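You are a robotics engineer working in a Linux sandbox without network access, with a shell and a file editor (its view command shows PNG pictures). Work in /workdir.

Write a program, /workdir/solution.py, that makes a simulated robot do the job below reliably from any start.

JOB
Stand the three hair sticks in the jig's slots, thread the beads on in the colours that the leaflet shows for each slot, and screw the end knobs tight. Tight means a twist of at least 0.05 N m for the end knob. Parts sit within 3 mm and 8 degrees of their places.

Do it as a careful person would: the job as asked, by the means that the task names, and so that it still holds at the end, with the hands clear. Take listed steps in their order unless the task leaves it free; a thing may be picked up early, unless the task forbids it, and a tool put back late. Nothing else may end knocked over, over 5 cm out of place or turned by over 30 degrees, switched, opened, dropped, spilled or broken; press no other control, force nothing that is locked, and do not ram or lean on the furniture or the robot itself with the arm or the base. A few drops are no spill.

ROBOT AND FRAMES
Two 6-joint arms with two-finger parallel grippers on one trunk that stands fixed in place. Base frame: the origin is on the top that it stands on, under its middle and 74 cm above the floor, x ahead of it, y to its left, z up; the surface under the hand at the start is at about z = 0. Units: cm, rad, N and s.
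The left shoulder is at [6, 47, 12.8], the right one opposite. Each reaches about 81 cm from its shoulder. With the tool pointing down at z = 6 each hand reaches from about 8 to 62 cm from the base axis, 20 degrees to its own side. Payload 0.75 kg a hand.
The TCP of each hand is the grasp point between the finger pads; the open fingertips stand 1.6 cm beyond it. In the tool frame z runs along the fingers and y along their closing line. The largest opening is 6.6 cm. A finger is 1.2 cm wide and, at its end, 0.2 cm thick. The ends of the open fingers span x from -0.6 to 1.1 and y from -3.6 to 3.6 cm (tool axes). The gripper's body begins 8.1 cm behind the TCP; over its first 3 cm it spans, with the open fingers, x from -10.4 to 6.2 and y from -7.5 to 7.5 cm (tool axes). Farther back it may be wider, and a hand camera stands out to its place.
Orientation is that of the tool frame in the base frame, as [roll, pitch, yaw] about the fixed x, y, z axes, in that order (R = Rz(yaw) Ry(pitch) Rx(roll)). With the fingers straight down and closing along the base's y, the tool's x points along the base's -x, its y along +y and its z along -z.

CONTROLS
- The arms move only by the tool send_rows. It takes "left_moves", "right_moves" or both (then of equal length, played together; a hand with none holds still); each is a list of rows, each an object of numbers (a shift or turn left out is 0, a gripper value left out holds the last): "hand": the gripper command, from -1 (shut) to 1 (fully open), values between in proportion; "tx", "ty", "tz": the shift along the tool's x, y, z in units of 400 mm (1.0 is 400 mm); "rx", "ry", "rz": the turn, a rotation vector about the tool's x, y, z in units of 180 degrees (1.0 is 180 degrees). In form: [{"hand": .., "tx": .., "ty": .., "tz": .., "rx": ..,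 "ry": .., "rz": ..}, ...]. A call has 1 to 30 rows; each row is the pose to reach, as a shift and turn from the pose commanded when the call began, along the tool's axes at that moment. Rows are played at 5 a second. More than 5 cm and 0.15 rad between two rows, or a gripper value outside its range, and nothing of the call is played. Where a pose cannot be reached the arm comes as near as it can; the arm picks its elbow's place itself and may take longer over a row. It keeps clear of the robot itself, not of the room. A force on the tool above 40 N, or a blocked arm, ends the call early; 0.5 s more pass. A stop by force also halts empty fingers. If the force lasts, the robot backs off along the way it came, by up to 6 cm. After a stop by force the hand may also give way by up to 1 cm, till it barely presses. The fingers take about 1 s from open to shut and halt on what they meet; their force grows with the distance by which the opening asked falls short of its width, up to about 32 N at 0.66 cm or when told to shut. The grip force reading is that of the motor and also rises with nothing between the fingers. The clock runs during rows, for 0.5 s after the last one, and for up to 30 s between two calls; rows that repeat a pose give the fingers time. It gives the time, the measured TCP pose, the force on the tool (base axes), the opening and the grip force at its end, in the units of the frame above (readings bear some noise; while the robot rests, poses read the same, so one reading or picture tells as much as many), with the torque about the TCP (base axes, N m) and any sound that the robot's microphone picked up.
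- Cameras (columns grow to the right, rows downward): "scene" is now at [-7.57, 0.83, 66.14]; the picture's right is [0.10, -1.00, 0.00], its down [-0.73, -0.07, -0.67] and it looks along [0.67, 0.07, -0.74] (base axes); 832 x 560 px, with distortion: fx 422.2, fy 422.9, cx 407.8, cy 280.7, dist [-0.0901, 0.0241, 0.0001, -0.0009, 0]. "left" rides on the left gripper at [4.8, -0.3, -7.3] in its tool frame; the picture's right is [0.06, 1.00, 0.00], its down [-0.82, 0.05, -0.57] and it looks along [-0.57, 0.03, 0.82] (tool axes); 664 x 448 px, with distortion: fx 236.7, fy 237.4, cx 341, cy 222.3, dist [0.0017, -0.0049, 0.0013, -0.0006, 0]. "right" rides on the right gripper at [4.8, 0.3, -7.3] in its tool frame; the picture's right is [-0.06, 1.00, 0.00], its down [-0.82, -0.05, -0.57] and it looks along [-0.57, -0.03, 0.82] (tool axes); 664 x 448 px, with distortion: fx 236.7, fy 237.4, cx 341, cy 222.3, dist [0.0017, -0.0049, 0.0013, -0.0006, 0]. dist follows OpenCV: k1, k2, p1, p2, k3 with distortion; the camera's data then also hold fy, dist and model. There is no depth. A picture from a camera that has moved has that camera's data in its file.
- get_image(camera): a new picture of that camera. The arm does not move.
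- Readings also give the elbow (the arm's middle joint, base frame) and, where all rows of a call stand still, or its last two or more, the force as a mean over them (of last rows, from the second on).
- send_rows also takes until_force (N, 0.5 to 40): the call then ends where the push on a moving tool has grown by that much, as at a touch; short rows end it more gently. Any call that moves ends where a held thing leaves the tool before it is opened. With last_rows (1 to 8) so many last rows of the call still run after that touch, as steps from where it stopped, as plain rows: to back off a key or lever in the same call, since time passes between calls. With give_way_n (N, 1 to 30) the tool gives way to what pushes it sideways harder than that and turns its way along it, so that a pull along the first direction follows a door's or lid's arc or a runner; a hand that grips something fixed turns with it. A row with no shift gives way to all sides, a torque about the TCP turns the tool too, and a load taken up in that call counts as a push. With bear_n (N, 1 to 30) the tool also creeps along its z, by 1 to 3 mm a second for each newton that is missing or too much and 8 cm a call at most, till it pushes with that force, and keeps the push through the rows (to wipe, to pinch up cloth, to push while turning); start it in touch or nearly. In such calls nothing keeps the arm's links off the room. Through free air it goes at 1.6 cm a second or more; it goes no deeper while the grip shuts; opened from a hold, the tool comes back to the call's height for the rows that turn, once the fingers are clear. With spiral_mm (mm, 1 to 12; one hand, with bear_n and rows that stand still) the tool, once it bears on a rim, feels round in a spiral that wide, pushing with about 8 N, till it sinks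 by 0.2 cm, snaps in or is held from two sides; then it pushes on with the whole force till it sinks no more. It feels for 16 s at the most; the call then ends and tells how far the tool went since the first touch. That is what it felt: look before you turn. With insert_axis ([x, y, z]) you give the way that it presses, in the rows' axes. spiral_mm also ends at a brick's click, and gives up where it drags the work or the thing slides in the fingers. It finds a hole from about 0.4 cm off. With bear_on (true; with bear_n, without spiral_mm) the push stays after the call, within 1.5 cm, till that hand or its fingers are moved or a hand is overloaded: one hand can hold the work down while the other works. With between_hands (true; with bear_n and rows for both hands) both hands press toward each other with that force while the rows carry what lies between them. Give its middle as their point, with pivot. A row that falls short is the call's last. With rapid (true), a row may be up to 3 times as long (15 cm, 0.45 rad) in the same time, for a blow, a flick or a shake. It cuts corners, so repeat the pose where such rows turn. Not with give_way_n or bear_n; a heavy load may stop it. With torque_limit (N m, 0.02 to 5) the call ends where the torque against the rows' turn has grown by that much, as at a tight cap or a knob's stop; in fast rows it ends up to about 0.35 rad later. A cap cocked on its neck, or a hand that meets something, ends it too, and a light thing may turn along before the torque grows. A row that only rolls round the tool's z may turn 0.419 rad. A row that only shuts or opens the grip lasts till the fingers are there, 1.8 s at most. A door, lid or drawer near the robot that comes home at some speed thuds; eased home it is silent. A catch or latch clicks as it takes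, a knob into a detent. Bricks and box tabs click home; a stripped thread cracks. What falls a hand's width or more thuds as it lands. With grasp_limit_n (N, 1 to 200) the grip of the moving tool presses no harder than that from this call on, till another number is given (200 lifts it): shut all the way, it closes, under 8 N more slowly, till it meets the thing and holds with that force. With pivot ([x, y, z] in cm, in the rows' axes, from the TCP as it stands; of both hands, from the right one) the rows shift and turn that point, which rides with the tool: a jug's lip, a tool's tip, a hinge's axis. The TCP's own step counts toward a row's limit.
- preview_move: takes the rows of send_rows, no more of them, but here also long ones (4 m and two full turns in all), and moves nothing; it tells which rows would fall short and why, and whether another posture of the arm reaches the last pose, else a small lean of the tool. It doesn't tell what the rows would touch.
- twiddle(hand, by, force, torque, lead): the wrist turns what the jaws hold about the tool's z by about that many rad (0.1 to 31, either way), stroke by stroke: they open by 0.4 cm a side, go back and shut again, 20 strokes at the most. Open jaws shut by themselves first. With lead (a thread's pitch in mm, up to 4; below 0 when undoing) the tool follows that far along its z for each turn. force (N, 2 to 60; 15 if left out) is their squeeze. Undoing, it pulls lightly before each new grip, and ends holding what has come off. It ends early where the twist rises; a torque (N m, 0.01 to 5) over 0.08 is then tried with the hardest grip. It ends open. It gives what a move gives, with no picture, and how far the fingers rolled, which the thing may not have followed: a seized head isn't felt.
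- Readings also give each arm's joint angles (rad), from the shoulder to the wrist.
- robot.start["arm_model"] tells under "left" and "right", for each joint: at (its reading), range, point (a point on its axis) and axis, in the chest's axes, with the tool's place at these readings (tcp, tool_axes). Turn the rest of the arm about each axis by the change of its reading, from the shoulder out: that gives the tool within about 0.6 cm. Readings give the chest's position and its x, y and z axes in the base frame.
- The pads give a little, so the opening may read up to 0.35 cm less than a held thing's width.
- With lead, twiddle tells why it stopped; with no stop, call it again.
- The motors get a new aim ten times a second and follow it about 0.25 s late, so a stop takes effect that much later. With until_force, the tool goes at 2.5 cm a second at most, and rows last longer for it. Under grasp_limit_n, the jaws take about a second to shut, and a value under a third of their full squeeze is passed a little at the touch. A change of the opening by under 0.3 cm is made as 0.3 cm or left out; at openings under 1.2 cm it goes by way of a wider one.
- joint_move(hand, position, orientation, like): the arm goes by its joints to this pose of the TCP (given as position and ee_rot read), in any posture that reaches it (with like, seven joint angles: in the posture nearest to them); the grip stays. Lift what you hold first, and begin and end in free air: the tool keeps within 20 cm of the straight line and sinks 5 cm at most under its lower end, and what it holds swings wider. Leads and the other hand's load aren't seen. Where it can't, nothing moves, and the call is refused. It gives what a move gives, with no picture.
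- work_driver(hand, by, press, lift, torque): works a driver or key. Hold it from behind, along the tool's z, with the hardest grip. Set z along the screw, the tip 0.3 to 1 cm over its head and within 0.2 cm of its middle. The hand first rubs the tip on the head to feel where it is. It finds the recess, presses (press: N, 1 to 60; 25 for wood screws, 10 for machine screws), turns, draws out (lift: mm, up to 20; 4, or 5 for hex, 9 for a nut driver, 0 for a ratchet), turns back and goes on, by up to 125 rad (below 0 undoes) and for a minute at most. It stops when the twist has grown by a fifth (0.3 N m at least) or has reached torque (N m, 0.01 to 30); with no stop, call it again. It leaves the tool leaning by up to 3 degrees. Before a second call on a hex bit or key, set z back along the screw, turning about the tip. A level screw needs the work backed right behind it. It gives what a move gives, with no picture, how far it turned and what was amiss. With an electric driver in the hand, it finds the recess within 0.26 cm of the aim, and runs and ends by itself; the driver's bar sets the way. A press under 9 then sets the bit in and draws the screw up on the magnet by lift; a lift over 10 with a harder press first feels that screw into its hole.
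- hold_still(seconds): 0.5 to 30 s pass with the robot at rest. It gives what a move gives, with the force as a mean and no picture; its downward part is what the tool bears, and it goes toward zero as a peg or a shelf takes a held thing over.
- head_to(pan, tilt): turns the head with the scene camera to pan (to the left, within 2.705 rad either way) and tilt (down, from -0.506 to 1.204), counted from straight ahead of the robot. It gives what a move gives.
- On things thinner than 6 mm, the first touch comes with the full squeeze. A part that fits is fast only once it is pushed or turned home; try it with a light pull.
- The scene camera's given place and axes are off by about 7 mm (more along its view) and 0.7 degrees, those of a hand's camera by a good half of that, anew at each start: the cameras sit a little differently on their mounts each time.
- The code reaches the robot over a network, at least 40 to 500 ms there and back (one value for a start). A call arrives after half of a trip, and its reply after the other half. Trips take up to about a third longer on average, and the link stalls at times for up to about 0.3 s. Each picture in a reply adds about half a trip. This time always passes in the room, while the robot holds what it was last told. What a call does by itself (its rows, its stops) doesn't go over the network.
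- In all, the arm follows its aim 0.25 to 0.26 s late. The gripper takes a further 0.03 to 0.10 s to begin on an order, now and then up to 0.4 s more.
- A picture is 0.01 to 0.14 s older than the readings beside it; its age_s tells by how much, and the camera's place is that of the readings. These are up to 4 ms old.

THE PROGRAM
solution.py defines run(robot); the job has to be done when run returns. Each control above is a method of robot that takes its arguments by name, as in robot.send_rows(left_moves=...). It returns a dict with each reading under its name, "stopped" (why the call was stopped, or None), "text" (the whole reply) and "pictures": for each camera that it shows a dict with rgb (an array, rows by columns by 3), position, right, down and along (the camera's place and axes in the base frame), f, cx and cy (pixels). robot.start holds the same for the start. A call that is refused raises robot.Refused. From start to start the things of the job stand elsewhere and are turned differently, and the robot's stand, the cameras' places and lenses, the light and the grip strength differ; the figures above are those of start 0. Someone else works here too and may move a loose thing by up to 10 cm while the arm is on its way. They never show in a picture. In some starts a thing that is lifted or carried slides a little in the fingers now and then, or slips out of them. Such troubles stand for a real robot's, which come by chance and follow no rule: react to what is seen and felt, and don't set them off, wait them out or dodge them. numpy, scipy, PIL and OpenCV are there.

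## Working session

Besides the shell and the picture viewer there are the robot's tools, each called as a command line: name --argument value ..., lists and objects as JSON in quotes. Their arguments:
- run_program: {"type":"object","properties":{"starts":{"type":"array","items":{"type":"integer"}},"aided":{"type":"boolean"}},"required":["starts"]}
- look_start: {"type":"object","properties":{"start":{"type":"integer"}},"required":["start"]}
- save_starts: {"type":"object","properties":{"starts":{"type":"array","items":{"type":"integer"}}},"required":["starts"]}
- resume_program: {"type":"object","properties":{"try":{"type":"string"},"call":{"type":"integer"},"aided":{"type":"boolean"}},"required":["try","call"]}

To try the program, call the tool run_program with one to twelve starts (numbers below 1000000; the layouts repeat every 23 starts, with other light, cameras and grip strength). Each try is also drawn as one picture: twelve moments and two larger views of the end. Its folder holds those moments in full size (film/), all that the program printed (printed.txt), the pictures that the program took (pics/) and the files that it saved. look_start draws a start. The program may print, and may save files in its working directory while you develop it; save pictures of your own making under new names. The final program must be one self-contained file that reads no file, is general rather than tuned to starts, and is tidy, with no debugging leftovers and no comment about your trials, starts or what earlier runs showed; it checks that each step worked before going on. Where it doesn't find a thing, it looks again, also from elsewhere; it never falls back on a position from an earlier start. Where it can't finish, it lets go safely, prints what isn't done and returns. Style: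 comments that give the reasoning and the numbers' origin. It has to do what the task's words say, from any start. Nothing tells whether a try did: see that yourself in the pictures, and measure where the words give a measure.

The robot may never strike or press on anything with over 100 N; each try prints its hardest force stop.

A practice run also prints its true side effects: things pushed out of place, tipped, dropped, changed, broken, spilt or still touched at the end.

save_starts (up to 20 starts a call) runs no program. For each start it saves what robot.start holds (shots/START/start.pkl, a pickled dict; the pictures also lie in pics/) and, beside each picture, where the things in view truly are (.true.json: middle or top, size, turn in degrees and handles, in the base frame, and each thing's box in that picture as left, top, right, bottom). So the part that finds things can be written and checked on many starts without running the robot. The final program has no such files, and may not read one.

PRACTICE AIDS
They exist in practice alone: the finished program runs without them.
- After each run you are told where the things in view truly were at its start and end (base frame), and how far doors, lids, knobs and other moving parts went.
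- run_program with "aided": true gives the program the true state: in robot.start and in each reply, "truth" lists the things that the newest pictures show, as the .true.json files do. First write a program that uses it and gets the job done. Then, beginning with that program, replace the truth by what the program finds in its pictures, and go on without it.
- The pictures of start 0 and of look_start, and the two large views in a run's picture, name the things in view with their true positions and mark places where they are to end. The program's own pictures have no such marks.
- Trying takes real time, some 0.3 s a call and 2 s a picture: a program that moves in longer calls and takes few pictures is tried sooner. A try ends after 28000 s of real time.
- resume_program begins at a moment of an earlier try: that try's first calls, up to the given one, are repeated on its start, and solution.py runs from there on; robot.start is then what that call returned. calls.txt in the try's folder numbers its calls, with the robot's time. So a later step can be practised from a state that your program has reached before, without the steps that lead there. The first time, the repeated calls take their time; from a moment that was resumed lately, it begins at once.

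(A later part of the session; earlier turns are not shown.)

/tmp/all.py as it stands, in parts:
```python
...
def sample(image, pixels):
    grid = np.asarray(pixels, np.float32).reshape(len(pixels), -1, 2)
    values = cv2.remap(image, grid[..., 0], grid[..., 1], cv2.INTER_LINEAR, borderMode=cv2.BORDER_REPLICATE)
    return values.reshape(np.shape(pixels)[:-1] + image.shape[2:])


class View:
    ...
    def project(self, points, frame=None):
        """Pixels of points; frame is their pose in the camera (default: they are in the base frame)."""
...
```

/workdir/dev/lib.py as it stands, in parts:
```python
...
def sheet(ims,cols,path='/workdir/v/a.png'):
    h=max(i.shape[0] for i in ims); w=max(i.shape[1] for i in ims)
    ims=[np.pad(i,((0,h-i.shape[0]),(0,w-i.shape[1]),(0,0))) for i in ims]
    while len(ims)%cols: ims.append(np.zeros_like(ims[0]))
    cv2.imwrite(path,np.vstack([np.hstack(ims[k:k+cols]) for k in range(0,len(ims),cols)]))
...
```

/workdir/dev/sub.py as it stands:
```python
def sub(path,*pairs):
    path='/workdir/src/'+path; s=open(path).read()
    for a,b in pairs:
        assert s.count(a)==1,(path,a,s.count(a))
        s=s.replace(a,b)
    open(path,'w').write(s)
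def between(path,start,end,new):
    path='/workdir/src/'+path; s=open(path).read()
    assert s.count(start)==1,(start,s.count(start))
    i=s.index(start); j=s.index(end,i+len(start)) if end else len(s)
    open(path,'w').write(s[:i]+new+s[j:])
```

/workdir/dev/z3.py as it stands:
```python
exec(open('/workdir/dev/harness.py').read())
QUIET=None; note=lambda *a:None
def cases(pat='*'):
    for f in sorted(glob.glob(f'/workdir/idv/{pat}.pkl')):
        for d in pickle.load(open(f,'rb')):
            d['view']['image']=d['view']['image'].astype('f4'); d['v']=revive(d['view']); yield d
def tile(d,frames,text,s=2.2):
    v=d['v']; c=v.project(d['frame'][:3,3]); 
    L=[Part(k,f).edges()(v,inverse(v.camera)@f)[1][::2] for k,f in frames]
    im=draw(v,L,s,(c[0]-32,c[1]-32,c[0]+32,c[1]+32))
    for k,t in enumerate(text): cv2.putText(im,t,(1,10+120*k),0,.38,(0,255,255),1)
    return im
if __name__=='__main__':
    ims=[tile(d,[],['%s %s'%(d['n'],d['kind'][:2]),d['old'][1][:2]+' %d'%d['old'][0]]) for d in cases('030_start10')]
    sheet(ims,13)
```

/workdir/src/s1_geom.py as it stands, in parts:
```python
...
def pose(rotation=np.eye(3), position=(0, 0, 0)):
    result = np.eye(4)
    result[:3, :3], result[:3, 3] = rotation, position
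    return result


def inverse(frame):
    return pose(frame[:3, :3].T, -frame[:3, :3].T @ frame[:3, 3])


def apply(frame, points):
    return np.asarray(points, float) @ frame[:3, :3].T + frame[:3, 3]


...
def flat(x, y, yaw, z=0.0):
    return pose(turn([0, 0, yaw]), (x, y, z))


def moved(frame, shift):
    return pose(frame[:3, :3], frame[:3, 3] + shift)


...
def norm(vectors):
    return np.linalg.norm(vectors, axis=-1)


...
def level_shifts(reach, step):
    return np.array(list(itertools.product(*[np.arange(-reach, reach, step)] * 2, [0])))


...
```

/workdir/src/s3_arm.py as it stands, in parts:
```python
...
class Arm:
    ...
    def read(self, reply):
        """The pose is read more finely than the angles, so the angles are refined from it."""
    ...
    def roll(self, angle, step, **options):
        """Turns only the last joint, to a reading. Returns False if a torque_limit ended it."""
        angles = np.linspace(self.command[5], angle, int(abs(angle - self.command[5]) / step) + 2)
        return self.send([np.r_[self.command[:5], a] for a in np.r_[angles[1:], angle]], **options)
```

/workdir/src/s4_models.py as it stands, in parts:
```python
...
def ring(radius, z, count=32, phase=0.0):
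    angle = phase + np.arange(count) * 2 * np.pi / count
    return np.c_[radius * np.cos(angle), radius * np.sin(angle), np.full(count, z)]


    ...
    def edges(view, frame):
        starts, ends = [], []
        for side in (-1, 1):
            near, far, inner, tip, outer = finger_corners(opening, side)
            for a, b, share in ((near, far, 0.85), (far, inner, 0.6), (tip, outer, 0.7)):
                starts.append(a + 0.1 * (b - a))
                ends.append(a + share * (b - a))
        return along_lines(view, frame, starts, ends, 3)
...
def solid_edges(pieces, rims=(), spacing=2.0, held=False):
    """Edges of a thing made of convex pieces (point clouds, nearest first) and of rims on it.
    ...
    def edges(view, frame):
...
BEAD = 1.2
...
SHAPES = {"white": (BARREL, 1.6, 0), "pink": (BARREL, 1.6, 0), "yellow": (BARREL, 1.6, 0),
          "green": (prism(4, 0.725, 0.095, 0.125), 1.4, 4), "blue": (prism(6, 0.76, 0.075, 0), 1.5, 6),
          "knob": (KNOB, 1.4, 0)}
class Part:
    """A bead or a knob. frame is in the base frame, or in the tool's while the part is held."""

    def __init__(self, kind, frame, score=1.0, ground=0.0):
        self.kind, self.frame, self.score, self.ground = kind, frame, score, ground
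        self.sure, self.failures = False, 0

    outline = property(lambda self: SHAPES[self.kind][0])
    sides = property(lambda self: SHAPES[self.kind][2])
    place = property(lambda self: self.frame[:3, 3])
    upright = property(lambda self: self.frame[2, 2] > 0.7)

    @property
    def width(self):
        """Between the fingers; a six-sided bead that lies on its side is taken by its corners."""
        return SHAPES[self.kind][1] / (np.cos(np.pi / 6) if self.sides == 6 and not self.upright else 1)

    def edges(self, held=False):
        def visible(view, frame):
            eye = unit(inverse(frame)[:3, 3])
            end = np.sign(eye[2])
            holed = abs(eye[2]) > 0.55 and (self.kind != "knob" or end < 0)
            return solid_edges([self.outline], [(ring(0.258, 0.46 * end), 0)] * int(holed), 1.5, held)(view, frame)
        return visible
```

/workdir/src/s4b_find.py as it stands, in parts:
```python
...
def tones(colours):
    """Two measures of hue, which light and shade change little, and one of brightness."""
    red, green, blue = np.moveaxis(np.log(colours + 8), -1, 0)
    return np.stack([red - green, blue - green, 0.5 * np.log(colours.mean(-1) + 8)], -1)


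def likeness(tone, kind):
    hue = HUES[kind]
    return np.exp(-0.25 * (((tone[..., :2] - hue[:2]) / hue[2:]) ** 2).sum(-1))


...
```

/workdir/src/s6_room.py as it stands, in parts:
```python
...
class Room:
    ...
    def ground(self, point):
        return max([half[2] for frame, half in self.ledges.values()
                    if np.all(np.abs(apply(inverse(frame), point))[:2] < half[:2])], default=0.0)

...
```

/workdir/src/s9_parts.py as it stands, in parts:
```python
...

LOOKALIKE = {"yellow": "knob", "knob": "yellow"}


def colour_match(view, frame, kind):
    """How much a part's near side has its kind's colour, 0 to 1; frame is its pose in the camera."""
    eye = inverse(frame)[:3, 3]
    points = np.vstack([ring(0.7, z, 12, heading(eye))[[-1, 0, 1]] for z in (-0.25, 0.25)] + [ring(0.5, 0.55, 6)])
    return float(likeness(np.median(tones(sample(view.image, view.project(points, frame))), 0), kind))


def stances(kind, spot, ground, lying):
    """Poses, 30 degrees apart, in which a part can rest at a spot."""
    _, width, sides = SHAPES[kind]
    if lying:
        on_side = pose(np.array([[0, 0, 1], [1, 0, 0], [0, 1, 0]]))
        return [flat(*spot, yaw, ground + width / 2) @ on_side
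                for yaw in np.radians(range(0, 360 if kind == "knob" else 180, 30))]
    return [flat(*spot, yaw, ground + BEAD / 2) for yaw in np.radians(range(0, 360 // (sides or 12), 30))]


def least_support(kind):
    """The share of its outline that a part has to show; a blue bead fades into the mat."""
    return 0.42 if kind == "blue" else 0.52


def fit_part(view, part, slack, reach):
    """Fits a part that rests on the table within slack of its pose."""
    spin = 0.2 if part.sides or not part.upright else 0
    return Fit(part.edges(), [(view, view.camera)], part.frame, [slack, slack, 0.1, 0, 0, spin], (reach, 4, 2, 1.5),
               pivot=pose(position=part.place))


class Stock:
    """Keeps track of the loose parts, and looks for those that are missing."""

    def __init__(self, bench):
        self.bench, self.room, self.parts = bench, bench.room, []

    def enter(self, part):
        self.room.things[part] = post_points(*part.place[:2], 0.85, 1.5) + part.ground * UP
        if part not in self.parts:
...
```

View /workdir/v/a.png

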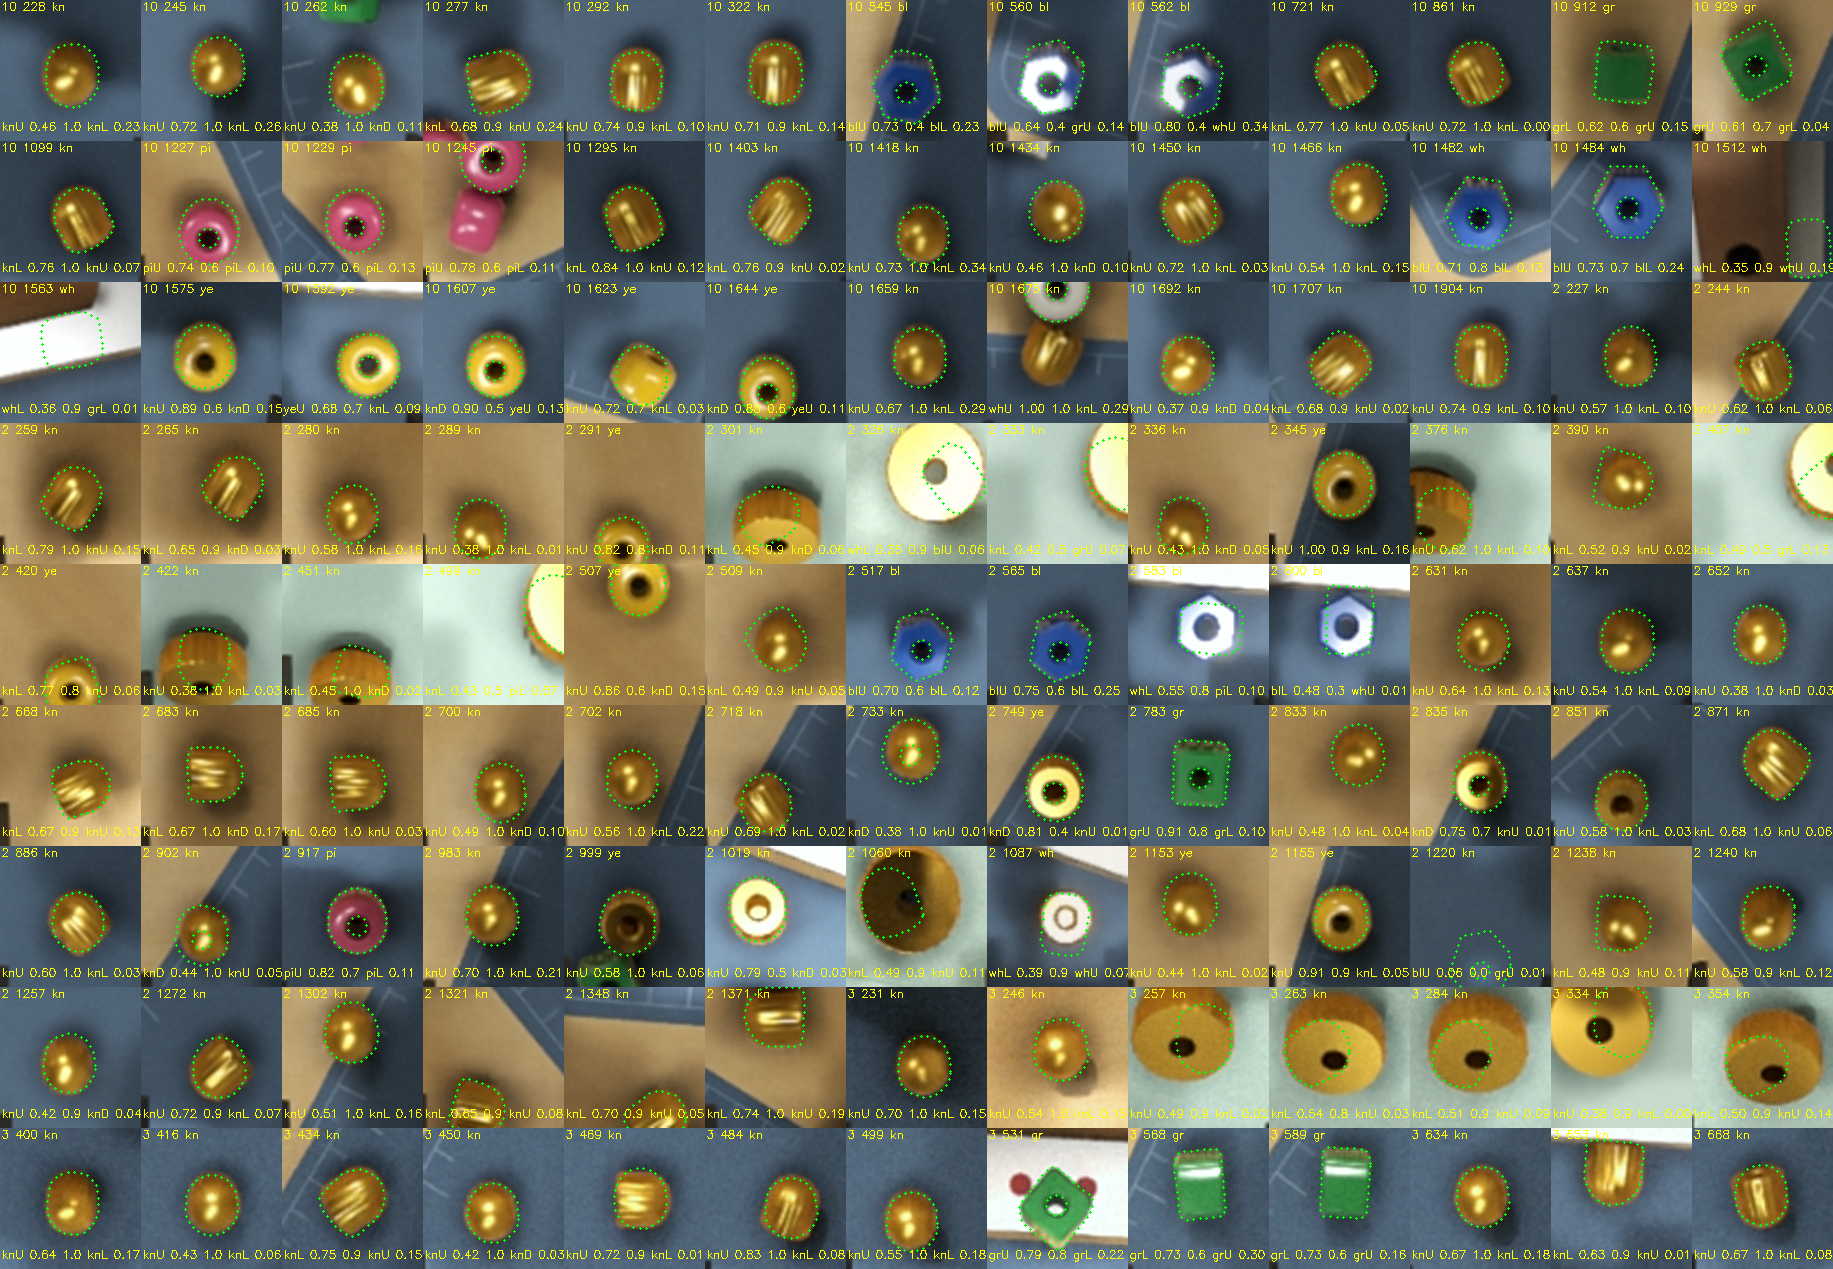

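```bash
cd /workdir; cat /tmp/z2.log | grep -v While | cut -c1-80; python - <<'EOF'
exec(open('/workdir/dev/sub.py').read())
sub('s4_models.py',
("""        self.sure, self.failures = False, 0
""","""        self.sure, self.undisturbed, self.failures = False, False, 0
"""),
("""    upright = property(lambda self: self.frame[2, 2] > 0.7)
""","""    stance = property(lambda self: round(self.frame[2, 2]))         # 1 on its foot, 0 on its side, -1 on its head
"""),
("if self.sides == 6 and not self.upright else 1","if self.sides == 6 and self.stance == 0 else 1"))
between('s9_parts.py','LOOKALIKE = ','class Stock:','''LOOKALIKE = {"yellow": "knob", "knob": "yellow"}


def resting(kind, spot, ground, stance, yaw):
    """A part at rest. On its head, a knob has its origin 0.9 above the ground."""
    height = {1: BEAD / 2, 0: SHAPES[kind][1] / 2, -1: 0.9}[stance]
    axes = {1: np.eye(3), 0: np.roll(np.eye(3), 1, 0), -1: FINGERS_DOWN}[stance]
    return Part(kind, flat(*spot[:2], yaw, ground + height) @ pose(axes), ground=ground)


def hue_map(view, kind):
    """How much each pixel has a kind's colour. Glare may be any kind's; brass is deeper than wood in shadow."""
    tone = tones(view.image)
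    hue = likeness(tone, kind) if kind != "knob" else np.clip(-2 * tone[..., 1] - 1.2, 0, 1) * np.clip(10 * tone[..., 0] - 1.5, 0, 1)
    return np.float32(np.maximum(hue, np.clip((view.image.mean(2) - 200) / 60, 0, 0.5)))


def scaled_outline(view, part, scale):
    middle = view.project(part.place)
    return middle + scale * (view.project(part.outline[cv2.convexHull(
        np.float32(view.project(apply(part.frame, part.outline))), returnPoints=False).ravel()], inverse(view.camera) @ part.frame) - middle)


def shift_part(view, hues, part, reach):
    """Shifts a part over its ground to where it has edges round it and its colour inside. Returns a score."""
    _, pixels, normals = part.edges()(view, inverse(view.camera) @ part.frame)
    if len(pixels) < 12:
        return 0.0
    shifts, middle = level_shifts(reach, 0.045), view.project(part.place)
    moves, pixels, normals = (view.project(part.place + shifts) - middle)[:, None], pixels[::2], normals[::2]
    change = norm(sample(view.image, pixels + moves + normals) - sample(view.image, pixels + moves - normals))
    colour = sample(hues, middle + 0.68 * (pixels - middle) + moves).mean(1)
    score = (change / (change + 25)).mean(1) * (0.15 + colour) * np.exp(-0.15 * norm(shifts) ** 2)
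    part.frame = moved(part.frame, shifts[score.argmax()])
    return score.max()


def fit_part(view, part, slack, reaches):
    """Fits a part that rests on its ground within slack of its pose."""
    spin = 0.15 if part.sides or part.stance == 0 else 0
    return Fit(part.edges(), [(view, view.camera)], part.frame, [slack, slack, 0.09, 0, 0, spin], reaches,
               pivot=pose(position=part.place))


def merit(view, hues, part):
    """Fits a part and rates the fit: by its edges, and by its colour, which has to end at them.

    A knob's outline is much the same however it rests, and much like a yellow bead's. But on its foot
    it shows no dark hole, and on its side its flutes make streaks along it."""
    fit = fit_part(view, part, 0.1, (3, 2, 1.5))
    if not fit.count:
        return 0.0
    part.frame = fit.frame
    middle = view.project(part.place)
    outline = solid_edges([part.outline], held=True)(view, inverse(view.camera) @ part.frame)[1] - middle
    inside, outside = (sample(hues, middle + scale * outline).mean() for scale in (0.68, 1.3))
    value = fit.support + 0.25 * inside - 0.4 * outside * (part.kind != "white")
    if part.kind == "knob" and part.stance >= 0:
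        light, top = view.image.mean(2), part.place + 0.55 * UP
        hole, face = (np.median(sample(light, view.project(top + ring(radius, 0, 12)))) for radius in (0.1, 0.45))
        value -= 0.3 * np.clip(2 * np.log((face + 8) / (hole + 8)) - 0.5, 0, 1)
        if part.stance == 0:
            patch, axis = top + level_shifts(0.45, 0.06), part.frame[:3, 2]
            along, across = (np.std(sample(light, view.project(patch + 0.08 * way)) - sample(light, view.project(patch)))
                             for way in (axis, np.cross(UP, axis)))
            value += 0.4 * ((across - along) / (across + along + 1) - 0.2)
    part.debug = fit.support, inside, outside
    return value


def guesses(view, near):
    """What may rest within 1.4 cm of a listed part: for each kind and stance a merit and the part."""
    maps = {kind: hue_map(view, kind) for kind in SHAPES}
    firsts = [resting(kind, near.place, near.ground, 1, 0) for kind in SHAPES]
    scores, found = [shift_part(view, maps[part.kind], part, 1.4) for part in firsts], {}
    for first, score in zip(firsts, scores):
        kind, hues = first.kind, maps[first.kind]
        if score > 0.6 * max(scores) or kind == near.kind:
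            turns = {1: 360 // (first.sides or 360), 0: 180} if kind != "knob" else {1: 1, 0: 360, -1: 1}
            for stance, period in turns.items():
                trials = [resting(kind, first.place, near.ground, stance, yaw) for yaw in np.radians(range(0, period, 20))]
                trials.sort(key=lambda part: -shift_part(view, hues, part, 0.4))
                found[kind, stance] = max(((merit(view, hues, part), part) for part in trials[:5]), key=lambda pair: pair[0])
    return found


''')
between('s9_parts.py','def scaled_outline','def shift_part','')
EOF
cat > dev/z4.py <<'EOF'
exec(open('/workdir/dev/z3.py').read().split("if __name__")[0])
def st(p): return p.kind[:2]+'DLU'[p.stance+1]
R=[]; M=[]
for d in cases(sys.argv[1]):
    if d['run']=='030_start10' and d['kind']=='knob' and (300<d['n']<1400 or d['n']>1730) and d['n']%7: continue
    t=time.time(); g=guesses(d['v'],Part(d['kind'],d['frame'],1,d['ground'])); t=time.time()-t
    o=sorted(((m+.04*(p.stance==1)+.04*(p.kind==d['kind']),p) for m,p in g.values()),key=lambda x:-x[0]); b,s=o[:2]
    M.append(b[0])
    if b[0]<.85 or b[0]-s[0]<.12 or b[1].kind!=d['kind'] or b[1].stance<0:
        R.append((b[0],tile(d,[(b[1].kind,b[1].frame)],['%s %s %s'%(d['run'][9:],d['n'],d['kind'][:2]),'%s %.2f %s %.2f'%(st(b[1]),b[0],st(s[1]),b[0]-s[0])])))
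print(len(M),len(R),t,np.percentile(M,[25,50,75]))
sheet([r[1] for r in sorted(R,key=lambda r:r[0])][:117],13)
EOF
python dev/z4.py '030*'
```

```text
354 knob no knob part could be taken
929 pink no pink part could be taken
1065 knob no knob part could be taken
030_start3 59 1322
261 55 0.28180623054504395 [1.02 1.18 1.3 ]
```

View /workdir/v/a.png

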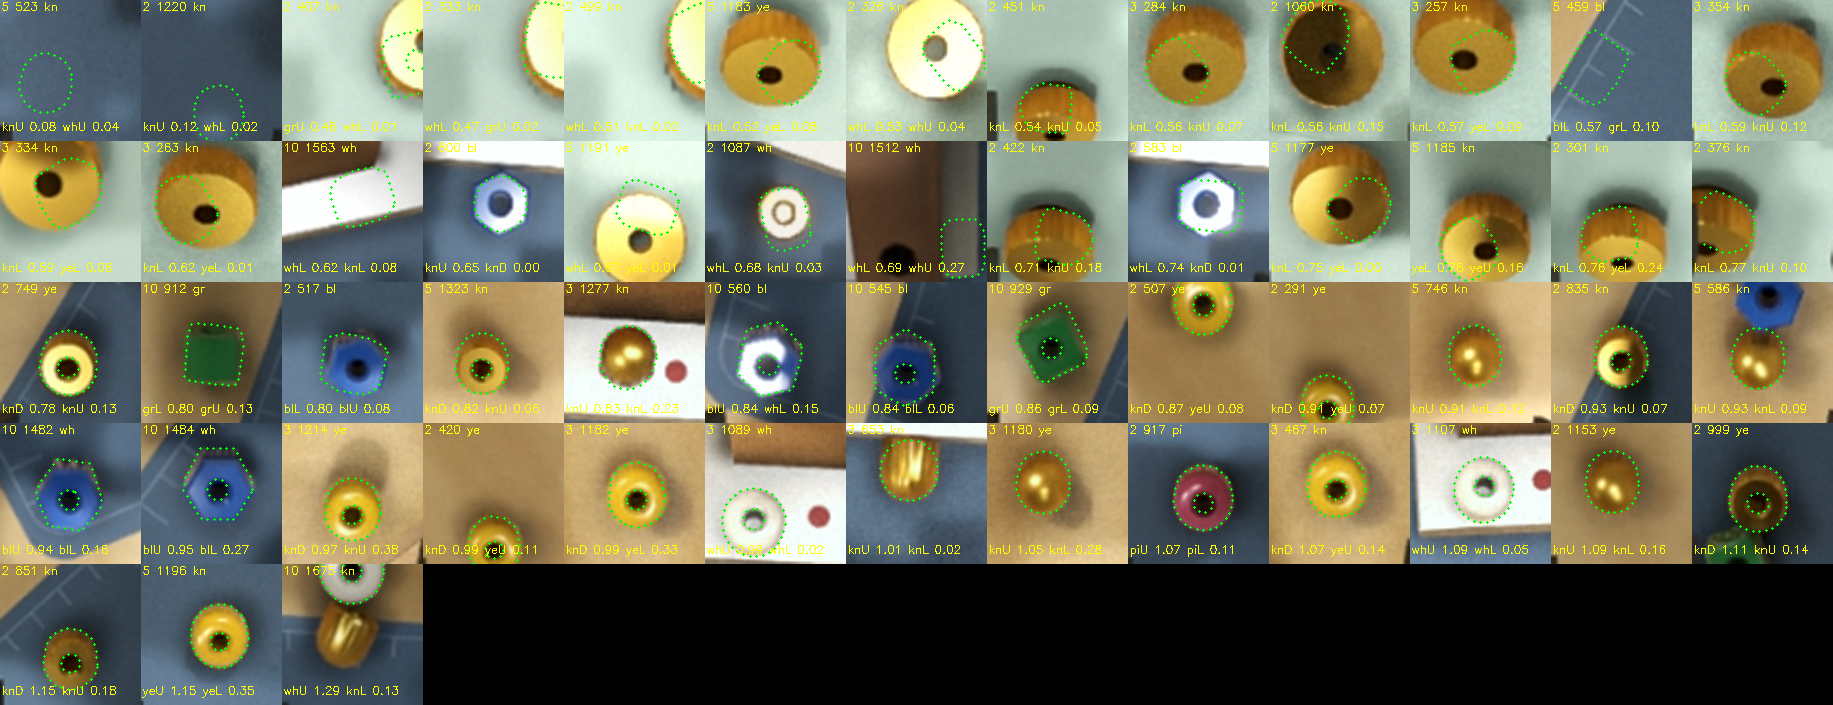

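```bash
cd /workdir; cat /tmp/z2.log | grep -v While | cut -c1-80; ls idv; cat > dev/z5.py <<'EOF'
exec(open('/workdir/dev/z3.py').read().split("if __name__")[0])
from collections import defaultdict
T=defaultdict(list)
for d in cases():
    ok,k,f=d['old']; v=d['v']
    if not ok or k not in LOOKALIKE or k!=d['kind'] or abs(f[2,2])<.5: continue
    p=Part(k,f); m=v.project(p.place); o=solid_edges([p.outline],held=True)(v,inverse(v.camera)@f)[1]-m
    T[d['run'],k].append(np.r_[np.median(tones(sample(v.image,m+.68*o)),0)[:2],np.median(tones(sample(v.image,m+1.35*o)),0)[:2]])
for k,t in sorted(T.items(),key=lambda x:x[0][::-1]):
    t=np.array(t); w=t[t[:,3]<-.2]; print(k,len(t),t[:,:2].min(0),t[:,:2].max(0),'wood',w[:,2:].min(0) if len(w) else '',w[:,2:].max(0) if len(w) else '')
EOF
python dev/z5.py
```

```text
354 knob no knob part could be taken
929 pink no pink part could be taken
1065 knob no knob part could be taken
030_start3 59 1322
Not done: thread bead 3 in slot 2; thread bead 3 in slot 3; thread bead 4 in slo
029_start6 16 1008
029_start1.pkl
029_start6.pkl
030_start10.pkl
030_start2.pkl
030_start3.pkl
030_start5.pkl
('030_start10', 'knob') 8 [ 0.33 -1.1 ] [ 0.39 -1.06] wood  
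('030_start2', 'knob') 11 [ 0.29 -1.15] [ 0.41 -0.96] wood  
('030_start3', 'knob') 14 [ 0.3  -1.17] [ 0.4  -0.95] wood [ 0.19 -0.39] [ 0.19 -0.39]
('030_start5', 'knob') 17 [ 0.34 -1.17] [ 0.41 -1.02] wood [ 0.18 -0.35] [ 0.18 -0.35]
('029_start1', 'yellow') 2 [ 0.22 -1.34] [ 0.24 -1.33] wood  
('029_start6', 'yellow') 2 [ 0.2  -1.26] [ 0.24 -1.24] wood  
('030_start10', 'yellow') 4 [ 0.15 -1.27] [ 0.21 -1.18] wood  
('030_start2', 'yellow') 2 [ 0.29 -1.31] [ 0.29 -1.26] wood  
('030_start3', 'yellow') 3 [ 0.19 -1.31] [ 0.25 -1.21] wood [ 0.16 -0.37] [ 0.18 -0.34]
('030_start5', 'yellow') 2 [ 0.2  -1.28] [ 0.24 -1.24] wood  
```

```bash
cd /workdir; python - <<'EOF'
exec(open('/workdir/dev/sub.py').read())
between('s9_parts.py','def hue_map','def shift_part','''def hue_map(view, kind):
    """How much each pixel of a close view has a kind's colour. Glare may be any kind's.

    Brass and yellow have log(blue / green) under -1, wood in shadow -0.6; log(red / green) is 0.35 and 0.22."""
    tone = tones(view.image)
    hue = likeness(tone, kind)
    if kind in LOOKALIKE:
        redness = (tone[..., 0] - 0.285) * (8 if kind == "knob" else -8)
        hue = np.clip(-2 * tone[..., 1] - 1.2, 0, 1) * np.clip(0.8 + redness, 0, 1)
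    return np.float32(np.maximum(hue, np.clip((view.image.mean(2) - 200) / 60, 0, 0.5)))


''')
s=open('/workdir/dev/z4.py').read().replace("m+.04*(p.stance==1)","m-.12*norm((p.place-d['frame'][:3,3])[:2])**2*0+.04*(p.stance==1)").replace("if b[0]<.85 or b[0]-s[0]<.12 or b[1].kind!=d['kind'] or b[1].stance<0","if b[0]>.7 and (b[0]<.85 or b[0]-s[0]<.12 or b[1].kind!=d['kind'] or b[1].stance<0)")
open('/workdir/dev/z4.py','w').write(s)
EOF
python dev/z4.py '*'
```

```text
291 31 0.30504631996154785 [1.04 1.19 1.28]
```

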